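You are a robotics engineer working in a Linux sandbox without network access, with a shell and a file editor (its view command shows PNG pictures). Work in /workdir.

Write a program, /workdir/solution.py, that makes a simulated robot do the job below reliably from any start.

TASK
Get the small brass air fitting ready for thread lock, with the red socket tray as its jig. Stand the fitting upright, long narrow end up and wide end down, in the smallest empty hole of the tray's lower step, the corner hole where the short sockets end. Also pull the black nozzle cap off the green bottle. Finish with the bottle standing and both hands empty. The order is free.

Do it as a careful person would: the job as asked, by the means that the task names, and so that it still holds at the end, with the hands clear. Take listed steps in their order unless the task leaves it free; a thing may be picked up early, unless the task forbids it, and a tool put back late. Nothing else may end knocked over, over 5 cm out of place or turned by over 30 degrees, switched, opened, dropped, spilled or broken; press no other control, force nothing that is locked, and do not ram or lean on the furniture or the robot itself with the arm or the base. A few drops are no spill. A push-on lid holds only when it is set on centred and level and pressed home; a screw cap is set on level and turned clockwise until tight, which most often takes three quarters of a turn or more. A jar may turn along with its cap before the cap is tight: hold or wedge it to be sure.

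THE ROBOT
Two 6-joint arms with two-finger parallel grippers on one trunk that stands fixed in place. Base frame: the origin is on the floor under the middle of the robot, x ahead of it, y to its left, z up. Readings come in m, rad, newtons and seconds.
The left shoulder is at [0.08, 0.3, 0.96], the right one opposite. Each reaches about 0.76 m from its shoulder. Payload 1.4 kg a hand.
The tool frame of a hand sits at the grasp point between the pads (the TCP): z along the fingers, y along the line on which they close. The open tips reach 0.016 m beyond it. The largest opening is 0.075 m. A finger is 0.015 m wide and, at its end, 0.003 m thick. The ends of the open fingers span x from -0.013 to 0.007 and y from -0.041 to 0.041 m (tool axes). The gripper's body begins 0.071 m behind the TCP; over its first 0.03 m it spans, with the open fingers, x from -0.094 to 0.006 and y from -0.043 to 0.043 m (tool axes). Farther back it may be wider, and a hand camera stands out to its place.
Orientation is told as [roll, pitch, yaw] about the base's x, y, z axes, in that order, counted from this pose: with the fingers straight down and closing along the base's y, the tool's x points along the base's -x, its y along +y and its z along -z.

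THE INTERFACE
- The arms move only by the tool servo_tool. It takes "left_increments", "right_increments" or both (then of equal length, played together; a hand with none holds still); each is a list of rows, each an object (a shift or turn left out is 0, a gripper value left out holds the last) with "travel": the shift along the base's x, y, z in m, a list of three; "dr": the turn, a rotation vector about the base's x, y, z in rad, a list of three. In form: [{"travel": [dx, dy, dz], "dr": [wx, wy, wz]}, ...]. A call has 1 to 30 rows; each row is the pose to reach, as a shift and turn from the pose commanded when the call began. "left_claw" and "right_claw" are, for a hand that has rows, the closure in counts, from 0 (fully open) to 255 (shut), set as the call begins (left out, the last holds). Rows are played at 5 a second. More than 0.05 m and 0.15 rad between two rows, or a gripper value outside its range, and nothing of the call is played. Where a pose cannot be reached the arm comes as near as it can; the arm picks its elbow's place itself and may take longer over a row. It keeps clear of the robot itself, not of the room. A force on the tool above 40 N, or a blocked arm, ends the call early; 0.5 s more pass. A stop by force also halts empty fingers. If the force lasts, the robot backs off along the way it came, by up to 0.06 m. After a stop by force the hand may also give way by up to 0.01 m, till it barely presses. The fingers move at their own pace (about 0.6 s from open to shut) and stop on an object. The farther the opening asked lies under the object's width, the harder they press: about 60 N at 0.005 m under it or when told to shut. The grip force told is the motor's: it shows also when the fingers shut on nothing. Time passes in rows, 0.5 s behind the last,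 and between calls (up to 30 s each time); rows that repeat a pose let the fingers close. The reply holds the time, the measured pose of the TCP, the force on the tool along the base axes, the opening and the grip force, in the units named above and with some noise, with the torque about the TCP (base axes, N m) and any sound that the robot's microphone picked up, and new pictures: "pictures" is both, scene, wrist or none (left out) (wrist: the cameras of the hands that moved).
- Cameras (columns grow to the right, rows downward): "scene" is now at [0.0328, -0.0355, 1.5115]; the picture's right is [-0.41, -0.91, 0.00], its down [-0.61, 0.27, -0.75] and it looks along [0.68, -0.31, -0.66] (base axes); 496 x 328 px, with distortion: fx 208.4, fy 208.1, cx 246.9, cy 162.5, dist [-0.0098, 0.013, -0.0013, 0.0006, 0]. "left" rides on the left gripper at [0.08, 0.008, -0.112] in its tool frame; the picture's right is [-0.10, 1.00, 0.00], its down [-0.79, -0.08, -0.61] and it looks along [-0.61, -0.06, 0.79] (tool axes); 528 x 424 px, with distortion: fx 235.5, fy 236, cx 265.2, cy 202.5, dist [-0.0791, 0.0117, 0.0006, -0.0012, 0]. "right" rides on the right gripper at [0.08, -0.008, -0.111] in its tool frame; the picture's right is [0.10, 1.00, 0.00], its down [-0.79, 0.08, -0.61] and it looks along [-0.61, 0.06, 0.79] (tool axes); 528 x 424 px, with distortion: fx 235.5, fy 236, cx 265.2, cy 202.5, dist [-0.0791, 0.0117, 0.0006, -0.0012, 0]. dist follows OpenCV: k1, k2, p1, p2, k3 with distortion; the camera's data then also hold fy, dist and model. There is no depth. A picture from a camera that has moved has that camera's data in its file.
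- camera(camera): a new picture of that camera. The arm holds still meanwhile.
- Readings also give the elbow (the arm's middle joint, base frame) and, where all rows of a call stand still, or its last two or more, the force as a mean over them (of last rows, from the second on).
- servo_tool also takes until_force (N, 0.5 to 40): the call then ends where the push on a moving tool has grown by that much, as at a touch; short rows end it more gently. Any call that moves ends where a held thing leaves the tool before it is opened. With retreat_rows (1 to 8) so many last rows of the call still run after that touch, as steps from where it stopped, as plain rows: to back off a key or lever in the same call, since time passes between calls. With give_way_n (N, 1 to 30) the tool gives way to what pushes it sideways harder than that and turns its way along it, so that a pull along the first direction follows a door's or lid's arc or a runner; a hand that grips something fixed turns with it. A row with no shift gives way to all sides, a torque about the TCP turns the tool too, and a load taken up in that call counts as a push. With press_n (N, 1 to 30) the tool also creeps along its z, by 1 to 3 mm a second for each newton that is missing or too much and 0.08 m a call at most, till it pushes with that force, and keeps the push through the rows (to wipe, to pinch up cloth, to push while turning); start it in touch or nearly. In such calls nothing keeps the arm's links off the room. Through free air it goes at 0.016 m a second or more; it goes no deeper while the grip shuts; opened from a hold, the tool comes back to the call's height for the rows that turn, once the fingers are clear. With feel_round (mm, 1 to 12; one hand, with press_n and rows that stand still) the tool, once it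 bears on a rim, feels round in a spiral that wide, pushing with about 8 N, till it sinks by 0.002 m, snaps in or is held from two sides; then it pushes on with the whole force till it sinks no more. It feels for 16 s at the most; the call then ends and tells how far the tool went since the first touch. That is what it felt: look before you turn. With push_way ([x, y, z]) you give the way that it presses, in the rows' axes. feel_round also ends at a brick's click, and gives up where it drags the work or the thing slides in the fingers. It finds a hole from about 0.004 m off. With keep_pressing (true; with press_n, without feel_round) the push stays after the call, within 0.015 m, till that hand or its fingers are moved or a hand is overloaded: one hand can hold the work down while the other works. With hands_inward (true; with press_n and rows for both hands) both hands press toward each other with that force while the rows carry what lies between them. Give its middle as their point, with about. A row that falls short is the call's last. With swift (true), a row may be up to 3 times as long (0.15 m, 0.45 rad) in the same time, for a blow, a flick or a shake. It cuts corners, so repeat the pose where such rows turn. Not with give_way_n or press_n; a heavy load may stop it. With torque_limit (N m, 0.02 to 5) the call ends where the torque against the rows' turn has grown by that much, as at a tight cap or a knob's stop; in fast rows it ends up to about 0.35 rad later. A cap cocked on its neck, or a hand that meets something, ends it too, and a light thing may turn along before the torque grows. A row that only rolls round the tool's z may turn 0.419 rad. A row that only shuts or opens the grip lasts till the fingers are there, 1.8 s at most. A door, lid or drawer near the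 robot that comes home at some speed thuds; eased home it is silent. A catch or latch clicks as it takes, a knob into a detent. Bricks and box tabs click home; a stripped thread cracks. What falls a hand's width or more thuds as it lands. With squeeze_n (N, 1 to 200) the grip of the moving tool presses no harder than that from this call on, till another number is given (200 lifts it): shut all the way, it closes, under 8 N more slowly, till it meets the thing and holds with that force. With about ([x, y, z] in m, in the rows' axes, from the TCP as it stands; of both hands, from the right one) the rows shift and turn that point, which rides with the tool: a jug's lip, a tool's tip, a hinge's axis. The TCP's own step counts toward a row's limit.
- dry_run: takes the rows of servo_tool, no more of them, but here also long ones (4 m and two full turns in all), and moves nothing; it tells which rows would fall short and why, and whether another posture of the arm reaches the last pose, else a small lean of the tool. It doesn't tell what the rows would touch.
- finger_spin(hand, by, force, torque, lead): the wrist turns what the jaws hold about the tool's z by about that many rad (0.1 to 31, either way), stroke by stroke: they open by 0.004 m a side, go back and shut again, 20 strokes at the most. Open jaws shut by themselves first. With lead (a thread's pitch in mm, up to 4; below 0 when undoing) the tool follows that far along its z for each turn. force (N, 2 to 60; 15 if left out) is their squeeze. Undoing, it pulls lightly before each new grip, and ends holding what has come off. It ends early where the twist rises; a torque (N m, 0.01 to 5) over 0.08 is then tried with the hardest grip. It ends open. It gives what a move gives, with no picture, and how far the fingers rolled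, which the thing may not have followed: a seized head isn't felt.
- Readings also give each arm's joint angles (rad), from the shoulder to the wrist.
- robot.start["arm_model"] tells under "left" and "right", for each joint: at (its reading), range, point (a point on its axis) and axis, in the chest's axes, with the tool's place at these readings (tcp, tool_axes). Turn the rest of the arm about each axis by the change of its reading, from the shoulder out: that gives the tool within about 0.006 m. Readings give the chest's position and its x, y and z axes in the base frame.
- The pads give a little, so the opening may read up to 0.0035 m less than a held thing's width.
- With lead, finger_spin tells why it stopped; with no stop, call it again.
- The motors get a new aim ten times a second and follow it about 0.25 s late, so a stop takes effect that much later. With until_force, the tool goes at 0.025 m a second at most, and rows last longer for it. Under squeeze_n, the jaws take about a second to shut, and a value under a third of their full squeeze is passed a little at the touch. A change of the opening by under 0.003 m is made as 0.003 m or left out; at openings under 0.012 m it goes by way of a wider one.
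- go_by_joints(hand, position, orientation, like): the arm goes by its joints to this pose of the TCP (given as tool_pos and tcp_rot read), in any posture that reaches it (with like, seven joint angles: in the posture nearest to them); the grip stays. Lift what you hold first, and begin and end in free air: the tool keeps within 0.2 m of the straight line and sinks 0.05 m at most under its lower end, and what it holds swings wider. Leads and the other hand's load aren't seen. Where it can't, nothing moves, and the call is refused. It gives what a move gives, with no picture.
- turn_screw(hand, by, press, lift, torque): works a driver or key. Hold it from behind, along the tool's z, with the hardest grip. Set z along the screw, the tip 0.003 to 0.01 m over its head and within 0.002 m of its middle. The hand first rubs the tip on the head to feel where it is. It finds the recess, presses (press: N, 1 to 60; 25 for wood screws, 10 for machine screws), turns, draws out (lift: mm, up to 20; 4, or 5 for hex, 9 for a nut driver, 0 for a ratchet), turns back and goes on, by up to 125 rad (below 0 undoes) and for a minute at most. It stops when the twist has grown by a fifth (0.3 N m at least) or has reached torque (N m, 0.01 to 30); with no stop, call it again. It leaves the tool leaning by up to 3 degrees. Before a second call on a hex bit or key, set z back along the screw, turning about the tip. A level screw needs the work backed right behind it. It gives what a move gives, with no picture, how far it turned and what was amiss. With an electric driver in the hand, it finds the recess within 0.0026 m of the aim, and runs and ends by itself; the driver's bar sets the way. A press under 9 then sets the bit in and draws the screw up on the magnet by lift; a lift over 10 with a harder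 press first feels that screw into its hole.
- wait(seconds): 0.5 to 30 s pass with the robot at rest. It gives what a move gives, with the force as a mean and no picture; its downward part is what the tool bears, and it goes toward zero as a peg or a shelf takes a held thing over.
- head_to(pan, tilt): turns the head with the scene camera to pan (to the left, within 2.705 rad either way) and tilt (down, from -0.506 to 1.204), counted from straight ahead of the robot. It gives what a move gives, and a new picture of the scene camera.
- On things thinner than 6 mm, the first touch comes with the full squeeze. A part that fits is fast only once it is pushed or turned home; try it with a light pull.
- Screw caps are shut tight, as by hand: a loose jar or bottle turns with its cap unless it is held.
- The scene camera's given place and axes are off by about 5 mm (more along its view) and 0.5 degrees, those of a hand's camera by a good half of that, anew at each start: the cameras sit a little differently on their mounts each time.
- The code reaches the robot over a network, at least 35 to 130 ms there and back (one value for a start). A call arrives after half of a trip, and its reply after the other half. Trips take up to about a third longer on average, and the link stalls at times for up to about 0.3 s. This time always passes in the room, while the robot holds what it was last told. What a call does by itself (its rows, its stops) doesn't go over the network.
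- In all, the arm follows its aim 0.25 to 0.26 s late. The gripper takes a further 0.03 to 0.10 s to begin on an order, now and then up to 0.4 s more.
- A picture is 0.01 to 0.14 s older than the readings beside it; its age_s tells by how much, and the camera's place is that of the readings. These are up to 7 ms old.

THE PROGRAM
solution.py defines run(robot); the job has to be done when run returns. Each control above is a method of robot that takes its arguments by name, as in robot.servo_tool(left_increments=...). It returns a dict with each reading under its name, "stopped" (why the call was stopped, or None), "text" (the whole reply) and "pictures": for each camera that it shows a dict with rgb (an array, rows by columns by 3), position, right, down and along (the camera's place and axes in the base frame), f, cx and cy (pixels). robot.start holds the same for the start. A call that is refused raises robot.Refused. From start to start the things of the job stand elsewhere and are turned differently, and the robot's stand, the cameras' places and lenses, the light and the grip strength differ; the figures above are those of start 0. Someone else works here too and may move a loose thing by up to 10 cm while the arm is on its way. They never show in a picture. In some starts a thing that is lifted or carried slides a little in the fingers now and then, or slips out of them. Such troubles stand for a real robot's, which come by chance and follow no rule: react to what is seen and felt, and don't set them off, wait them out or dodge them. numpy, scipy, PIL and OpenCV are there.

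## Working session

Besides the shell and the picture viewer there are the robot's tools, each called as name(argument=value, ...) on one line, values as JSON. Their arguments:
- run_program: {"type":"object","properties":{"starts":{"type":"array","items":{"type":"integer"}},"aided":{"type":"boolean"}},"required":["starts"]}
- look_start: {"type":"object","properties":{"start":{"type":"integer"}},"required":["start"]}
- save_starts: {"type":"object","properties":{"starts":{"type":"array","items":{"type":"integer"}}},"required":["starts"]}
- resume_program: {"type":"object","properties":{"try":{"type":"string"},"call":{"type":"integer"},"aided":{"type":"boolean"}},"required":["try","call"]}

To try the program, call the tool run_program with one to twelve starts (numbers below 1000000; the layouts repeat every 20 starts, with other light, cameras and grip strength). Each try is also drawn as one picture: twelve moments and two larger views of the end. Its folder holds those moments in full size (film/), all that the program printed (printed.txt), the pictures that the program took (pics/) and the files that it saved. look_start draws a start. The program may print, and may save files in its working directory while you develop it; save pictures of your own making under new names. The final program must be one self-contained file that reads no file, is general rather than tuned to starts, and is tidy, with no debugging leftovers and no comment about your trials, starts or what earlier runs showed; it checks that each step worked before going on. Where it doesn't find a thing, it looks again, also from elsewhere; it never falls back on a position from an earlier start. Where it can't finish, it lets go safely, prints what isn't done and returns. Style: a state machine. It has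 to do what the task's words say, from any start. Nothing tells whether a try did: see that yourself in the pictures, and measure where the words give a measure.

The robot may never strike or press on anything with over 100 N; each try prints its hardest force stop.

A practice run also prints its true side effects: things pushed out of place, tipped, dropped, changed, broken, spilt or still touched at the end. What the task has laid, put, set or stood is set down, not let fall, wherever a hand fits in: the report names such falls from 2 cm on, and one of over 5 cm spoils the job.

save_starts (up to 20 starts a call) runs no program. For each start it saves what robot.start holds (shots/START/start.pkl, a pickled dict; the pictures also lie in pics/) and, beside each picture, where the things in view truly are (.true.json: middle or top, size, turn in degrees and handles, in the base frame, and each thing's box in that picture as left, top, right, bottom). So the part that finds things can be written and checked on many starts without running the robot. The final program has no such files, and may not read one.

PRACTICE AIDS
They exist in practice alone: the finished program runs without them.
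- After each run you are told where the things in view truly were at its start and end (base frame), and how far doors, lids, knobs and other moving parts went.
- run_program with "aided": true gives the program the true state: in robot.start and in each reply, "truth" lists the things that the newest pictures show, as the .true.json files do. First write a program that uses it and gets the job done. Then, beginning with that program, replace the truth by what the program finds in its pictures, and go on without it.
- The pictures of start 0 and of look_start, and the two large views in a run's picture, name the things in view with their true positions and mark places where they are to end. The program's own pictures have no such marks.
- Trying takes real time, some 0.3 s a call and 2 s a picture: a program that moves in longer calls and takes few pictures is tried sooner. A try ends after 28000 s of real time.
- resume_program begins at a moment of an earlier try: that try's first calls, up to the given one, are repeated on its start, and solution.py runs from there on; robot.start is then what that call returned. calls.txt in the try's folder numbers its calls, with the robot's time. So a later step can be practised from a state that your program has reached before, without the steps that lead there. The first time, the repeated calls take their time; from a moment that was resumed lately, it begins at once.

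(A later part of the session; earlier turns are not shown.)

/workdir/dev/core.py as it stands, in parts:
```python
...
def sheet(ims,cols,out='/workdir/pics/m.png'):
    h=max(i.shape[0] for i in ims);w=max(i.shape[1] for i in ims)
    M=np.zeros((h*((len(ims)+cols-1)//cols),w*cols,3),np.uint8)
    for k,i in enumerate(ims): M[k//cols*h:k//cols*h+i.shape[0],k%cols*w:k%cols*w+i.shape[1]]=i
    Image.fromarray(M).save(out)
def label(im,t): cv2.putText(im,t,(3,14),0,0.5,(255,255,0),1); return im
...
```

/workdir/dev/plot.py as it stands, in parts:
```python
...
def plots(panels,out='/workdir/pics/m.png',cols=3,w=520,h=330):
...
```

View /workdir/start0/pics/000_scene.png

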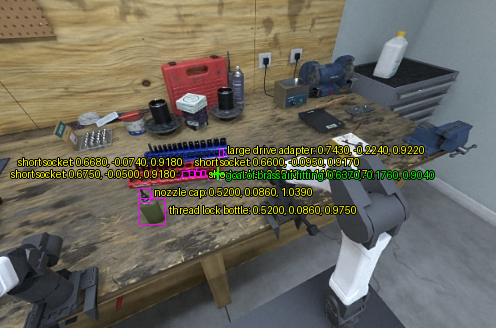

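```bash
cd /workdir/dev; cat fing4.py; cat ex5.py | head -120; ls ../runs/003_start10 ../runs/003_start10/pics | head -60; python3 -c "
import pickle
s=pickle.load(open('/workdir/shots/0/start.pkl','rb'))
print(s.keys()); print(s['pictures']['scene'].keys()); print(s['arm_model']['right'])
"; cat ../shots/0/pics/000_scene.true.json | head -c 3000
```

```text
from core import *
from scipy.optimize import least_squares
class Cam:
    indices=np.zeros(0,int)
    def eye_for(s,mean,pic): return pic.read_pose
def shape(z):
    def pair(*c):
        c=np.array(c)*MM+[0,0.0375,0]; return [c,c*[1,-1,1]]
    a,b,c,d,e,f,g,h,i=z
    tip=[(a,0,16),(b,0,16),(a,c,16),(b,c,16)]
    knee=[(d,0,e),(6,0,e),(d,3,e),(6,f,e)]
    root=[(g,0,-30),(6,0,-30),(g,3,-30),(6,h,-30)]
    return Shape(pair(*tip,*knee)+pair(*knee,*root),clutter=finger_shape(0.075).clutter)
data=[]
for s in range(20):
  st=pickle.load(open(f'../shots/{s}/start.pkl','rb'))
  for side in ('left','right'): data.append((Picture(st['pictures'][side]),read_pose(st,side)))
def look(rgb):
    r,g,b=cv2.split(rgb); return ramp(r,150,90),-r
z=np.array([-3,6,3,-17,-5,7.5,-34,17.5,0.])
T=np.zeros((len(data),3))
for it in range(5):
    sh=shape(z); E=[];R=[]
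    for k,(pic,p) in enumerate(data):
        b=Belief(); f=Thing(b,sh,look,2); f.put(p,[4*MM]*3,[0,0,0])
        m=Match(Cam(),pic,f,reaches=(9,7,5,4,3,2,2)); b.accept(m)
        pose=pic.read_pose.inverse()*f.pose
        P,N=outline(pic,sh,pose,[],2); px=pic.project(P); off,ok=find_edges(*look(pic.rgb),px,N,3)
        # nearest model edge for each sample, as weights on the vertices
        Pl=pose.inverse()(P[ok]); V=np.vstack(sh.parts); W=np.zeros((len(Pl),len(V)))
        pairs=[(i+8*g,j+8*g) for g in range(4) for i in range(8) for j in range(i)]
        A=V[[a for a,_ in pairs]];B=V[[b_ for _,b_ in pairs]]
        t=np.clip(((Pl[:,None]-A)*(B-A)).sum(2)/((B-A)**2).sum(1),0,1)
        j=np.linalg.norm(A+t[...,None]*(B-A)-Pl[:,None],axis=2).argmin(1)
        for n,jj in enumerate(j): W[n,pairs[jj][0]]+=1-t[n,jj]; W[n,pairs[jj][1]]+=t[n,jj]
        E.append((W,N[ok],(px+N*off[:,None])[ok])); T[k]=b.mean[:3]@p.axes*1e3; R.append(np.r_[b.mean[:3]@pic.read_pose.axes*1e3,m.support,m.blur])
    R=np.array(R); print(z.round(2),R.mean(0).round(2),R.std(0).round(2))
    def res(x):
        V=np.vstack(shape(x[:9]).parts); t=x[9:].reshape(-1,3)
        r=[((pic.project((pic.read_pose.inverse()*p)(W@V+tt*MM))-q)*N).sum(1)+0.3 for (pic,p),(W,N,q),tt in zip(data,E,t)]
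        return np.concatenate(r+[t.ravel()/2.5*0.4,(x[:9]-[-3,6,3,-17,-5,7.5,-34,17.5,0])/5])
    x=np.r_[z,T.ravel()]
    for _ in range(3):
        r=res(x);J=np.array([(res(x+1e-4*e)-r)/1e-4 for e in np.eye(len(x))]).T; w=1/(1+(r/0.7)**2); w[-129:]=1
        x=x-np.linalg.solve(J.T@(J*w[:,None]),J.T@(w*r))
    z=x[:9]
print(z.round(2))
ims=[]
for pic,p in data[4:8]:
    b=Belief(); f=Thing(b,shape(z),look,2); f.put(p,[4*MM]*3,[0,0,0]); m=Match(Cam(),pic,f,reaches=(9,7,5,4,3,2,2)); b.accept(m)
    ims.append(overlay(pic,[(f.shape,pic.read_pose.inverse()*f.pose,[],look)],(130,150,400,260),3))
sheet(ims,2)
def run(robot):
    L, R = Hand(robot,'left'), Hand(robot,'right')
    d = np.radians
    fit = np.array(truth(robot.start,'brass air fitting')['centre'])
    hole = np.array(truth(robot.start,'red tray front row 1/4 hole')['top'])
    bot = np.array(truth(robot.start,'thread lock bottle')['centre'])
    def az(p, h): return np.arctan2(p[1]-(0.3 if h is L else -0.3), p[0]-0.06)
    def u(a): return np.array([np.cos(a),np.sin(a),0])
    def views(h, c, lst, **kw):
        a = az(c,h)
        for tilt, back, up, da in lst:
            p, Q = c-back*u(a+d(da))+[0,0,up], tool_rot(d(tilt),a+d(da))
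            if h.arm.ik(p,Q,h.q)[1] > 1e-3: print('skip'); continue
            h.goto(p,Q, pictures='wrist', hold=3, **kw)
    L.goto([0.4,0.32,1.06],tool_rot(d(35),0)); R.goto([0.36,-0.36,1.06],tool_rot(d(35),0))
    views(R,fit,[(30,0.05,0.10,0),(30,0.0,0.08,0),(45,-0.02,0.07,-20),(52,-0.04,0.065,0),(52,-0.04,0.065,-35),(52,0,0.06,-40),(50,0.0,0.06,20)])
    views(R,hole,[(40,0.06,0.12,0),(45,-0.01,0.13,0),(45,0.0,0.1,-20),(45,0.0,0.1,10),(45,0.0,0.07,10),(45,0.0,0.07,-10)])
    R.goto([0.42,-0.25,1.1],tool_rot(d(45),0.2))
    views(R,bot,[(45,0.16,0.12,0),(60,0.08,0.1,0),(70,0.04,0.08,0),(70,0.04,0.08,25),(70,0.04,0.08,-25),(70,0.08,0.08,0)])
    R.goto([0.4,-0.3,1.06],tool_rot(d(45),0))
    views(L,hole+[0.08,0.3,0],[(35,0.12,0.14,0),(45,0.02,0.13,0),(45,0.04,0.12,-25),(45,0.06,0.1,-40),(50,0.02,0.1,10)])
    views(L,hole+[0.05,0.19,0],[(45,0.06,0.14,0),(50,0.02,0.11,0),(50,0.06,0.11,-10)])
    L.goto([0.42,0.25,1.1],tool_rot(d(45),-0.2))
    views(L,bot,[(45,0.16,0.12,0),(60,0.08,0.1,0),(70,0.04,0.08,0),(70,0.04,0.08,-25),(70,0.04,0.08,25),(70,0.08,0.08,0)])
    L.goto([0.36,0.1,1.17],tool_rot(d(60),d(-80)))
    R.goto([0.38,-0.15,1.17],tool_rot(d(60),d(10)))
    R.goto([0.39,-0.01,1.17],tool_rot(d(60),d(10)))
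    LOG.append(robot.camera(camera='left'))
    R.step([0,0,0],hold=4,right_claw=220,pictures='both')
    LOG.append(robot.camera(camera='left'))
    R.goto([0.40,-0.01,1.12],tool_rot(d(60),d(10)))
    LOG.append(robot.camera(camera='left'))
    pickle.dump(LOG, open('log.pkl','wb'))
../runs/003_start10:
calls.txt
film
film.png
log.pkl
pics
printed.txt
solution.py

../runs/003_start10/pics:
000_left.json
000_left.png
000_right.json
000_right.png
000_scene.json
000_scene.png
003_right.json
003_right.png
005_right.json
005_right.png
006_right.json
006_right.png
007_right.json
007_right.png
008_right.json
008_right.png
010_right.json
010_right.png
011_right.json
011_right.png
013_right.json
013_right.png
014_right.json
014_right.png
015_right.json
015_right.png
017_right.json
017_right.png
018_right.json
018_right.png
019_right.json
019_right.png
020_right.json
020_right.png
022_right.json
022_right.png
023_right.json
023_right.png
025_right.json
025_right.png
026_right.json
026_right.png
027_right.json
027_right.png
029_right.json
029_right.png
dict_keys(['stopped', 'text', 't', 'left_tool_pos', 'left_tcp_rot', 'left_wrist_force', 'left_torque', 'left_opening', 'left_gripper_force', 'left_joint angles', 'left_elbow', 'right_tool_pos', 'right_tcp_rot', 'right_wrist_force', 'right_torque', 'right_opening', 'right_gripper_force', 'right_joint angles', 'right_elbow', 'chest position', 'chest axes', 'head pan, tilt', 'pictures', 'arm_model'])
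dict_keys(['position', 'right', 'down', 'along', 'f', 'cx', 'cy', 'fy', 'dist', 'model', 'age_s', 'rgb'])
{'at': [-0.00524, 0.13788, 0.0, 2.06438, 0.93183, 1.57638, -0.00541], 'range': [[-2.58309, 3.01942], [-1.53589, 2.05949], [0.0, 0.0], [0.03491, 3.05433], [-1.53589, 1.53589], [0.03491, 3.10669], [-2.05949, 2.05949]], 'point': [[0.06, -0.3, -0.0409], [0.08, -0.3001, 0.0], [0.08, -0.3001, 0.0], [0.1163, -0.3003, 0.2615], [0.3495, -0.3015, 0.1653], [0.3895, -0.3017, 0.0916], [0.3503, -0.3017, 0.056]], 'axis': [[0.0, 0.0, 1.0], [0.0052, 1.0, 0.0], [0.0, 0.0, 0.0], [0.0052, 1.0, 0.0], [0.0052, 1.0, 0.0], [-1.0, 0.0052, -0.0075], [0.0075, -0.0056, -1.0]], 'slides': [False, False, False, False, False, False, False], 'tcp': [0.3073, -0.3025, -0.0753], 'tool_axes': [[-1.0, -0.0001, -0.0075], [-0.0001, 1.0, -0.0056], [0.0075, -0.0056, -1.0]]}
{"time_s": 0.0, "things": [{"name": "red tray front row 1/4 hole", "top": [0.637, -0.176, 0.904], "size": [0.018, 0.018], "yaw": -105.0}, {"name": "thread lock bottle", "centre": [0.52, 0.086, 0.975], "size": [0.055, 0.029, 0.15], "yaw": 80.0, "tilt": 0, "foot_top_z": [0.9, 1.05], "box": [139, 198, 165, 224]}, {"name": "nozzle cap", "centre": [0.52, 0.086, 1.039], "size": [0.023, 0.02, 0.05], "yaw": 80.0, "tilt": 0, "foot_top_z": [1.014, 1.064], "box": [139, 188, 150, 202]}, {"name": "short socket", "centre": [0.643, -0.156, 0.917], "size": [0.017, 0.017, 0.027], "yaw": -111.0, "tilt": 0, "foot_top_z": [0.904, 0.931]}, {"name": "short socket", "centre": [0.649, -0.136, 0.917], "size": [0.017, 0.017, 0.027], "yaw": -131.0, "tilt": 0, "foot_top_z": [0.904, 0.931]}, {"name": "short socket", "centre": [0.654, -0.116, 0.917], "size": [0.017, 0.017, 0.027], "yaw": -107.0, "tilt": 0, "foot_top_z": [0.904, 0.931], "box": [201, 170, 205, 176]}, {"name":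 "short socket", "centre": [0.66, -0.095, 0.917], "size": [0.019, 0.019, 0.027], "yaw": -139.0, "tilt": 0, "foot_top_z": [0.904, 0.931], "box": [195, 171, 200, 176]}, {"name": "short socket", "centre": [0.668, -0.074, 0.918], "size": [0.021, 0.021, 0.029], "yaw": -35.0, "tilt": 0, "foot_top_z": [0.904, 0.933], "box": [189, 170, 194, 176]}, {"name": "large drive adapter", "centre": [0.743, -0.224, 0.922], "size": [0.019, 0.019, 0.036], "yaw": -62.0, "tilt": 0, "foot_top_z": [0.904, 0.94], "box": [219, 149, 223, 156]}, {"name": "short socket", "centre": [0.675, -0.05, 0.918], "size": [0.023, 0.023, 0.029], "yaw": -109.0, "tilt": 0, "foot_top_z": [0.904, 0.933], "box": [182, 171, 189, 177]}]}
```

```bash
cd /workdir/dev; cat mont.py; cat base.py | head -80; cat hand.py; python3 - <<'E'
from core import *
L=pickle.load(open('../runs/003_start10/log.pkl','rb'))
ims=[]
for i,r in enumerate(L):
    for k,p in r.get('pictures',{}).items():
        if k!='scene': ims.append(label(np.ascontiguousarray(p['rgb'][::-1,::-1]),f'{i} {k}'))
print(len(ims))
sheet([ims[i] for i in (0,3,8,11,14,16)],3)
E
```

```text
import sys,glob
from PIL import Image, ImageDraw
def mont(files,out,cols=3,scale=1.0,crop=None):
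    ims=[Image.open(f).convert('RGB') for f in files]
    if crop: ims=[i.crop(crop) for i in ims]
    w=int(max(i.width for i in ims)*scale);h=int(max(i.height for i in ims)*scale)
    M=Image.new('RGB',(w*cols,h*((len(ims)+cols-1)//cols)))
    for k,(i,f) in enumerate(zip(ims,files)):
        i=i.resize((int(i.width*scale),int(i.height*scale)),Image.LANCZOS)
        ImageDraw.Draw(i).text((3,3),'/'.join(f.split('/')[-3:]),fill=(255,255,0))
        M.paste(i,((k%cols)*w,(k//cols)*h))
    M.save(out)
if __name__=='__main__':
    cols=int(sys.argv[1]);scale=float(sys.argv[2]);args=sys.argv[3:];crop=None
    if ',' in args[0]: crop=tuple(map(int,args[0].split(',')));args=args[1:]
    mont(args,'/workdir/pics/m.png',cols,scale,crop)
import time, pickle
import numpy as np, cv2
from scipy.spatial.transform import Rotation as Rot
from scipy.optimize import least_squares

R_DOWN = np.diag([-1.0, 1.0, -1.0])
def rotvec(v): return cv2.Rodrigues(np.asarray(v, float))[0]
def logrot(R): return Rot.from_matrix(R).as_rotvec()
def tool_rot(tilt, azim, roll=0.0):
    """fingers lean `tilt` from straight down toward the heading `azim`"""
    return rotvec([0,0,azim]) @ rotvec([0,-tilt,0]) @ R_DOWN @ rotvec([0,0,roll])
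class Arm:
    def __init__(s, start, side):
        m = start['arm_model'][side]
        k = [0,1,3,4,5,6]; s.k=k
        s.at = np.array(m['at'])[k]; s.lim = np.array(m['range'])[k]
        c = np.array(start['chest position'])
        s.pt = np.array(m['point'])[k] + c
        s.ax = np.array(m['axis'])[k]; s.ax /= np.linalg.norm(s.ax,axis=1)[:,None]
        s.tcp = np.array(m['tcp']) + c
        U,_,V = np.linalg.svd(np.array(m['tool_axes']).T); s.R = U@V
    def fk(s, q, full=False):
        R = np.eye(3); t = np.zeros(3); P=[]; A=[]
        for p,a,d in zip(s.pt, s.ax, q - s.at):
            P.append(R@p+t); A.append(R@a)
            Q = rotvec(a*d); t = t + R@(p - Q@p); R = R@Q
        out = (R@s.tcp+t, R@s.R)
        return out + (np.array(P), np.array(A)) if full else out
    def ik(s, p, R, q=None):
        q = s.at.copy() if q is None else q.copy()
        lo = s.lim[:,0].copy(); lo[2]=0.3
        for i in range(60):
            pp,RR,P,A = s.fk(q, True)
            e = np.r_[p-pp, 0.2*cv2.Rodrigues(R@RR.T)[0].ravel()]
            if np.linalg.norm(e) < 1e-6: break
            J = np.r_[np.cross(A, pp-P).T, 0.2*A.T]
            d = J.T@np.linalg.solve(J@J.T+1e-4*np.eye(6), e)
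            q = np.clip(q + d*min(1,0.4/np.abs(d).max()), lo, s.lim[:,1])
        return q, np.linalg.norm(e)
LOG = []
class Hand:
    def __init__(s, robot, side):
        s.r = robot; s.side = side; s.arm = Arm(robot.start, side); s.take(robot.start)
        s.cp, s.cR = s.p.copy(), s.R.copy()
    def take(s, rep):
        s.rep = rep
        s.p = np.array(rep[s.side+'_tool_pos'], float)
        s.R = Rot.from_euler('xyz', rep[s.side+'_tcp_rot']).as_matrix() @ R_DOWN
        s.q = np.array(rep[s.side+'_joint angles'])[[0,1,3,4,5,6]]
        LOG.append(rep)
    def step(s, d, w=(0,0,0), speed=0.03, hold=1, **kw):
        d = np.asarray(d,float); w = np.asarray(w,float)
        n = int(max(1, np.ceil(np.linalg.norm(d)/speed), np.ceil(np.linalg.norm(w)/0.1)))
        rows = [{'travel': list(map(float,d*min(i,n)/n)), 'dr': list(map(float,w*min(i,n)/n))} for i in range(1,n+1+hold)]
        rep = s.r.servo_tool(**{s.side+'_increments': rows}, **kw)
        s.cp = s.cp + d; s.cR = rotvec(w)@s.cR
        s.take(rep)
        return rep
    def goto(s, p, R=None, **kw):
        R = s.cR if R is None else R
        rep = s.step(np.asarray(p)-s.cp, logrot(R@s.cR.T), **kw)
        print(s.side, 'goto', np.round(p,3), 'err mm', np.round((s.p-p)*1e3,1), 'rot', np.round(np.degrees(logrot(s.R@R.T)),1), 'F', rep[s.side+'_wrist_force'], rep['stopped'])
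        return rep
def truth(rep, name):
    for t in rep['truth']:
        if t['name'] == name: return t
24
```

View /workdir/pics/m.png

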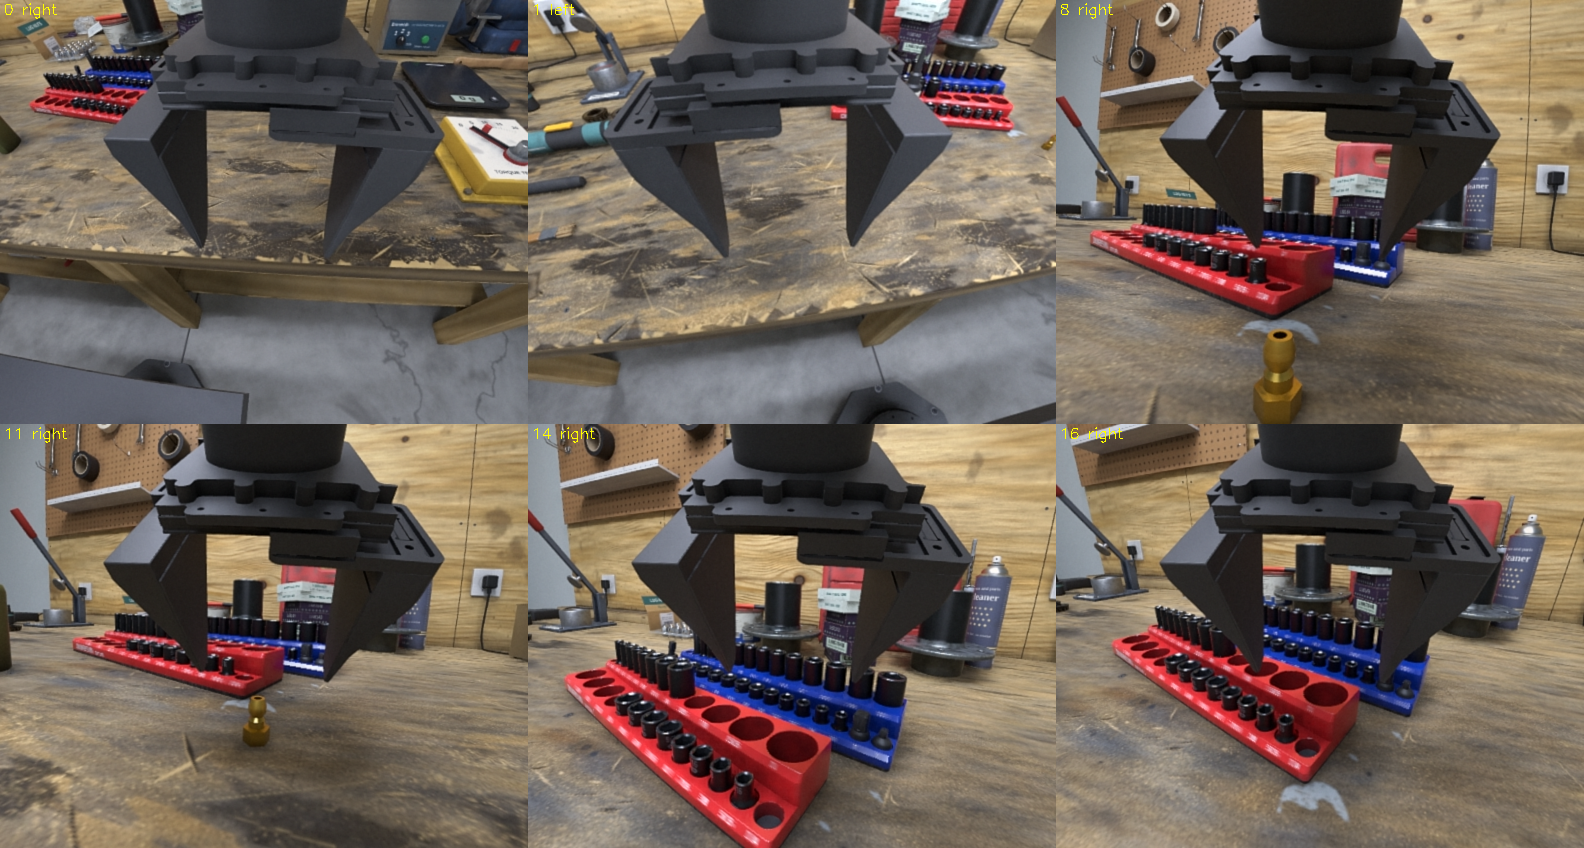

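```bash
cd /workdir/dev; cat ex4.py; cat plot.py | head -40; head -c 5000 ../runs/005_start10/printed.txt
```

```text
def run(robot):
    R = Hand(robot,'right')
    d = np.radians
    R.goto(np.r_[R.cp[:2],0.99],tool_rot(d(15),0))
    R.goto([0.62,-0.18,1.02],tool_rot(d(45),0.2),hold=2)
    p0=R.cp.copy()
    out=[]
    for ax in (2,0,1):
        seq = list(-np.arange(1,17)*0.0015)+list(-0.024+np.arange(1,17)*0.0015) if ax==2 else list(-np.arange(1,11)*0.001)+list(-0.01+np.arange(1,11)*0.001)
        for s in seq+[0,0]:
            p=p0.copy(); p[ax]+=s
            R.step(p-R.cp, hold=1)
            q,_ = R.arm.ik(R.cp,R.cR,R.q)
            qr,_=R.arm.ik(R.p,R.R,R.q)
            out.append(np.r_[ax,q,qr,R.q,R.rep['right_wrist_force'],R.rep['t'],R.cp-p0,R.p-p0])
    np.save('fr.npy',np.array(out))
import numpy as np,cv2
def plots(panels,out='/workdir/pics/m.png',cols=3,w=520,h=330):
    rows=(len(panels)+cols-1)//cols
    im=np.full((rows*h,cols*w,3),255,np.uint8)
    C=[(200,0,0),(0,0,220),(0,150,0),(150,0,150),(0,140,200),(90,90,90)]
    for k,(title,curves) in enumerate(panels):
        ox,oy=(k%cols)*w,(k//cols)*h
        xs=np.concatenate([c[0] for c in curves]);ys=np.concatenate([c[1] for c in curves])
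        x0,x1,y0,y1=xs.min(),xs.max()+1e-9,ys.min(),ys.max()+1e-9
        f=lambda x,y:np.int32(np.c_[ox+55+(x-x0)/(x1-x0)*(w-70),oy+h-25-(y-y0)/(y1-y0)*(h-50)])
        for t in np.linspace(0,1,5):
            y=y0+t*(y1-y0);p=f(np.array([x0,x1]),np.array([y,y]));cv2.line(im,p[0],p[1],(220,220,220));cv2.putText(im,'%.3g'%y,(ox+2,p[0,1]),0,0.4,(0,0,0))
            x=x0+t*(x1-x0);p=f(np.array([x]),np.array([y0]));cv2.putText(im,'%.3g'%x,(p[0,0]-15,oy+h-8),0,0.4,(0,0,0))
        for i,c in enumerate(curves):
            p=f(np.asarray(c[0]),np.asarray(c[1]))
            if len(c)<3: cv2.polylines(im,[p],False,C[i%6])
            for q in p: cv2.circle(im,q,2,C[i%6],-1)
        cv2.putText(im,title,(ox+60,oy+15),0,0.5,(0,0,0))
    cv2.imwrite(out,im)
right goto [ 0.243 -0.468  0.99 ] err mm [0.6 1.3 0.4] rot [-0.1  0.3 -0.1] F [2.1, -1.7, 2.5] None
right goto [ 0.62 -0.18  1.02] err mm [ 0.6 -3.   0.3] rot [-0.1 -0.5  0.2] F [-0.5, 0.8, -0.9] None
```

```bash
cd /workdir/dev; ls ../runs/005_start10 ../runs/005_start2; python3 - <<'E'
import numpy as np
from plot import plots
P=[]
for s in (10,2):
    a=np.load(f'../runs/005_start{s}/fr.npy')
    for ax in (2,0,1):
        b=a[a[:,0]==ax]; n=np.arange(len(b))
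        P.append((f'{s} ax{ax} cmd,x,y,z',[(n,b[:,-6+ax]*1e3),(n,b[:,-3]*1e3),(n,b[:,-2]*1e3),(n,b[:,-1]*1e3)]))
    b=a; n=np.arange(len(b))
for s in (10,2):
    a=np.load(f'../runs/005_start{s}/fr.npy'); n=np.arange(len(a))
    for j in (1,2,3):
        P.append((f'{s} J{j+1} cmd/read',[(n,(a[:,1+j]-a[0,1+j])*1e3),(n,(a[:,7+j]-a[0,1+j])*1e3)]))
plots(P)
E
```

```text
../runs/005_start10:
calls.txt
film
film.png
fr.npy
pics
printed.txt
solution.py

../runs/005_start2:
calls.txt
film
film.png
fr.npy
pics
printed.txt
solution.py
```

View /workdir/pics/m.png

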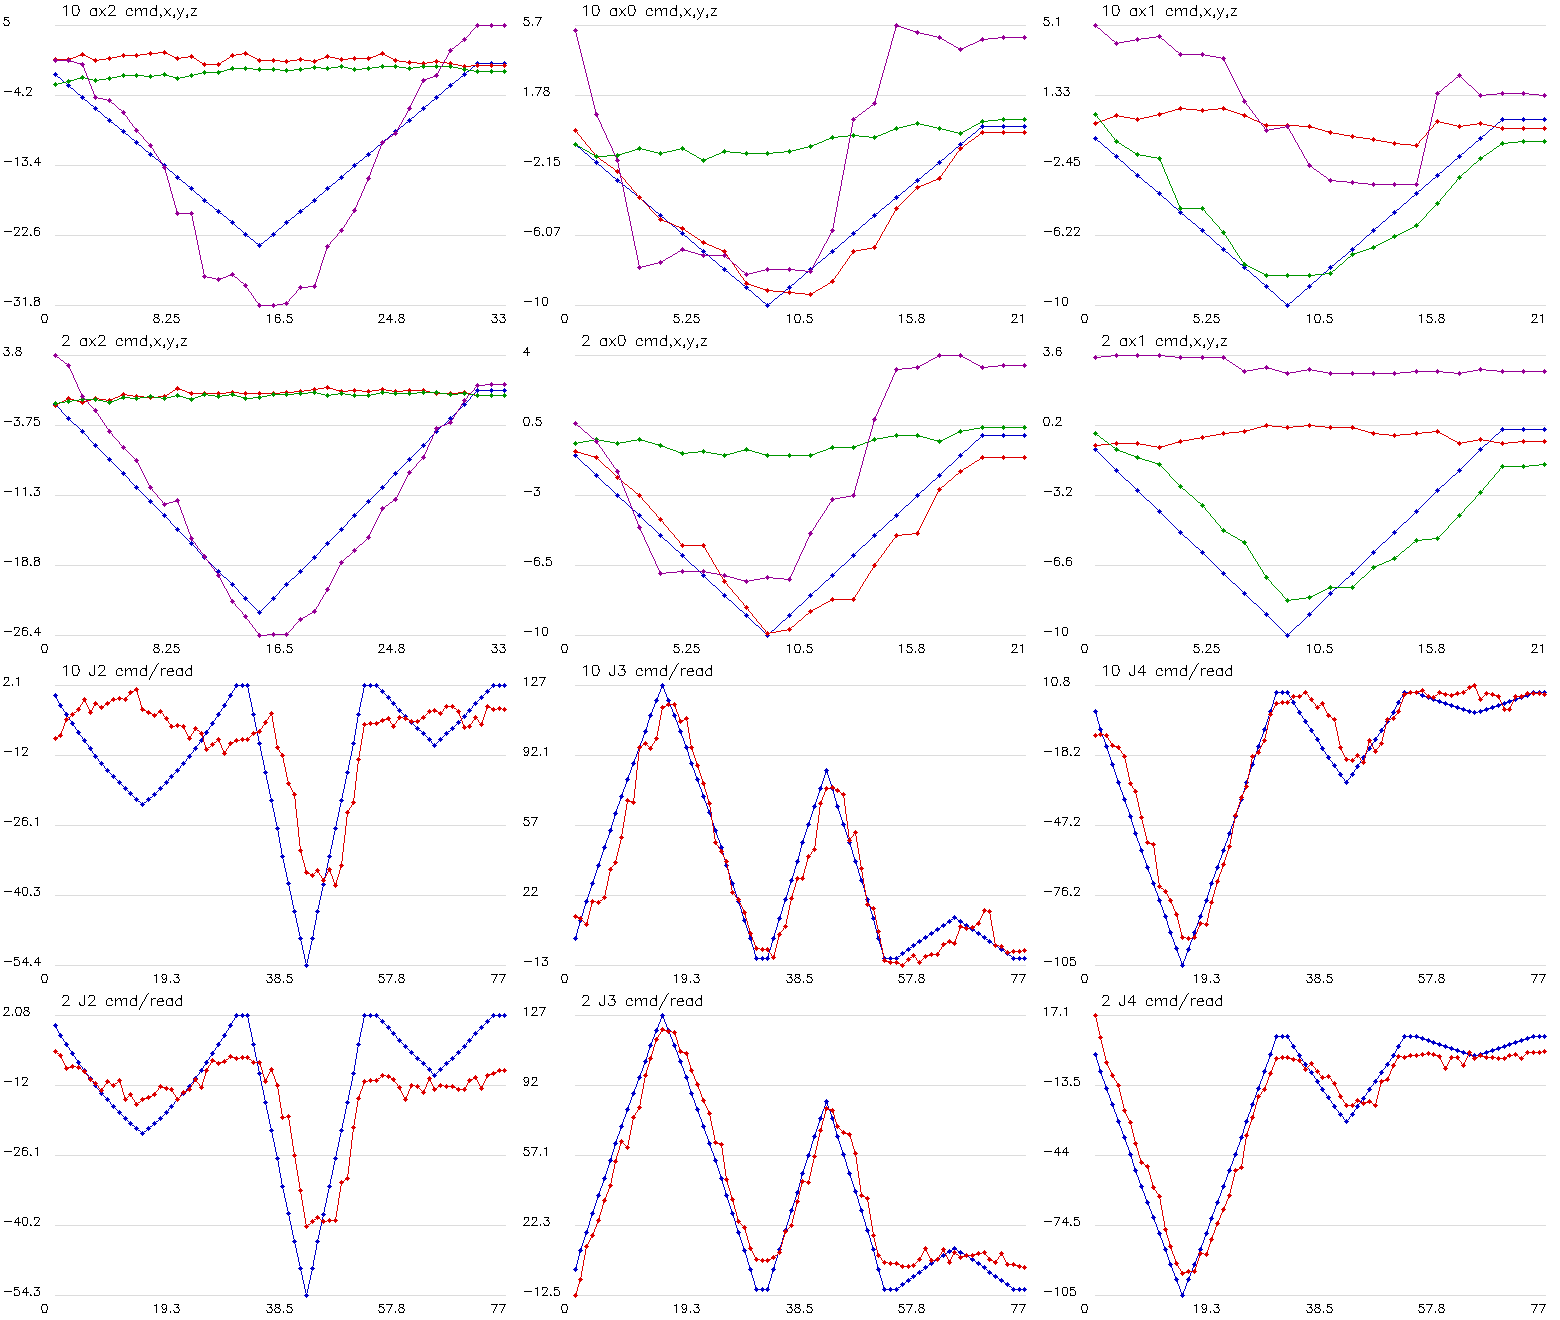

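```bash
cd /workdir/dev; python3 - <<'E'
from core import *
import json
for s in range(20):
    T={}
    for f in glob.glob(f'../shots/{s}/pics/*.true.json'):
        for t in json.load(open(f))['things']: T[t['name']]=t
    h=np.array(T['red tray front row 1/4 hole']['top'][:2]) if 'red tray front row 1/4 hole' in T else np.full(2,np.nan)
    f=np.array(T['brass air fitting']['centre'][:2]) if 'brass air fitting' in T else np.full(2,np.nan)
    b=np.array(T['thread lock bottle']['centre'][:2]) if 'thread lock bottle' in T else np.full(2,np.nan)
    st=pickle.load(open(f'../shots/{s}/start.pkl','rb'))
    print(s,'hole',h,'fit',f,'rel',f-h,'bottle',b,'rel',b-h,'yaw',T.get('thread lock bottle',{}).get('yaw'),'R',np.round(st['right_tool_pos'],2),'L',np.round(st['left_tool_pos'],2))
E
```

```text
0 hole [ 0.637 -0.176] fit [nan nan] rel [nan nan] bottle [0.52  0.086] rel [-0.117  0.262] yaw 80.0 R [ 0.31 -0.3   0.88] L [0.31 0.3  0.89]
1 hole [ 0.637 -0.076] fit [ 0.503 -0.213] rel [-0.134 -0.137] bottle [0.446 0.231] rel [-0.191  0.307] yaw 88.0 R [ 0.31 -0.3   0.88] L [0.31 0.3  0.88]
2 hole [ 0.637 -0.176] fit [ 0.506 -0.372] rel [-0.131 -0.196] bottle [0.516 0.02 ] rel [-0.121  0.196] yaw 1.0 R [ 0.27 -0.58  0.89] L [0.3  0.3  0.88]
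3 hole [ 0.587 -0.126] fit [ 0.531 -0.161] rel [-0.056 -0.035] bottle [0.452 0.001] rel [-0.135  0.127] yaw -93.0 R [ 0.24 -0.46  1.03] L [0.31 0.3  1.03]
4 hole [0.587 0.024] fit [ 0.531 -0.05 ] rel [-0.056 -0.074] bottle [0.37  0.197] rel [-0.217  0.173] yaw 8.0 R [ 0.24 -0.46  1.03] L [0.3  0.3  1.03]
5 hole [ 0.637 -0.176] fit [ 0.548 -0.369] rel [-0.089 -0.193] bottle [0.46  0.087] rel [-0.177  0.263] yaw 161.0 R [ 0.29 -0.57  0.89] L [0.31 0.3  0.89]
6 hole [ 0.637 -0.176] fit [ 0.429 -0.33 ] rel [-0.208 -0.154] bottle [ 0.569 -0.071] rel [-0.068  0.105] yaw 103.0 R [ 0.25 -0.59  0.89] L [0.31 0.3  0.88]
7 hole [0.587 0.024] fit [ 0.537 -0.047] rel [-0.05  -0.071] bottle [0.524 0.161] rel [-0.063  0.137] yaw -89.0 R [ 0.24 -0.46  1.03] L [0.31 0.3  1.03]
8 hole [ 0.637 -0.126] fit [ 0.579 -0.141] rel [-0.058 -0.015] bottle [0.498 0.179] rel [-0.139  0.305] yaw 89.0 R [ 0.31 -0.3   0.88] L [0.3  0.3  0.89]
9 hole [ 0.587 -0.176] fit [ 0.531 -0.257] rel [-0.056 -0.081] bottle [0.491 0.02 ] rel [-0.096  0.196] yaw 10.0 R [ 0.24 -0.46  1.03] L [0.3  0.3  1.03]
10 hole [ 0.587 -0.176] fit [ 0.509 -0.212] rel [-0.078 -0.036] bottle [0.519 0.108] rel [-0.068  0.284] yaw -169.0 R [ 0.24 -0.47  1.03] L [0.31 0.3  1.03]
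11 hole [ 0.637 -0.076] fit [ 0.536 -0.206] rel [-0.101 -0.13 ] bottle [0.497 0.274] rel [-0.14  0.35] yaw -2.0 R [ 0.31 -0.3   0.88] L [0.31 0.3  0.88]
12 hole [ 0.687 -0.126] fit [ 0.586 -0.166] rel [-0.101 -0.04 ] bottle [0.514 0.14 ] rel [-0.173  0.266] yaw 99.0 R [ 0.31 -0.3   0.88] L [0.31 0.3  0.88]
13 hole [ 0.687 -0.176] fit [ 0.563 -0.274] rel [-0.124 -0.098] bottle [0.547 0.112] rel [-0.14   0.288] yaw -178.0 R [ 0.31 -0.3   0.88] L [0.31 0.3  0.89]
14 hole [ 0.637 -0.176] fit [ 0.49  -0.328] rel [-0.147 -0.152] bottle [0.539 0.058] rel [-0.098  0.234] yaw 2.0 R [ 0.31 -0.3   0.89] L [0.31 0.3  0.89]
15 hole [ 0.587 -0.176] fit [ 0.48  -0.322] rel [-0.107 -0.146] bottle [ 0.43  -0.038] rel [-0.157  0.138] yaw 14.0 R [ 0.24 -0.46  1.03] L [0.31 0.3  1.03]
16 hole [ 0.637 -0.126] fit [nan nan] rel [nan nan] bottle [0.423 0.143] rel [-0.214  0.269] yaw -65.0 R [ 0.31 -0.3   0.88] L [0.31 0.3  0.88]
17 hole [ 0.637 -0.226] fit [ 0.512 -0.294] rel [-0.125 -0.068] bottle [0.481 0.048] rel [-0.156  0.274] yaw 8.0 R [ 0.31 -0.3   0.88] L [0.31 0.3  0.88]
18 hole [ 0.587 -0.076] fit [ 0.477 -0.269] rel [-0.11  -0.193] bottle [0.51  0.229] rel [-0.077  0.305] yaw 86.0 R [ 0.24 -0.46  1.03] L [0.31 0.3  1.03]
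19 hole [ 0.637 -0.126] fit [ 0.509 -0.253] rel [-0.128 -0.127] bottle [0.553 0.221] rel [-0.084  0.347] yaw 53.0 R [ 0.31 -0.3   0.88] L [0.31 0.3  0.88]
```

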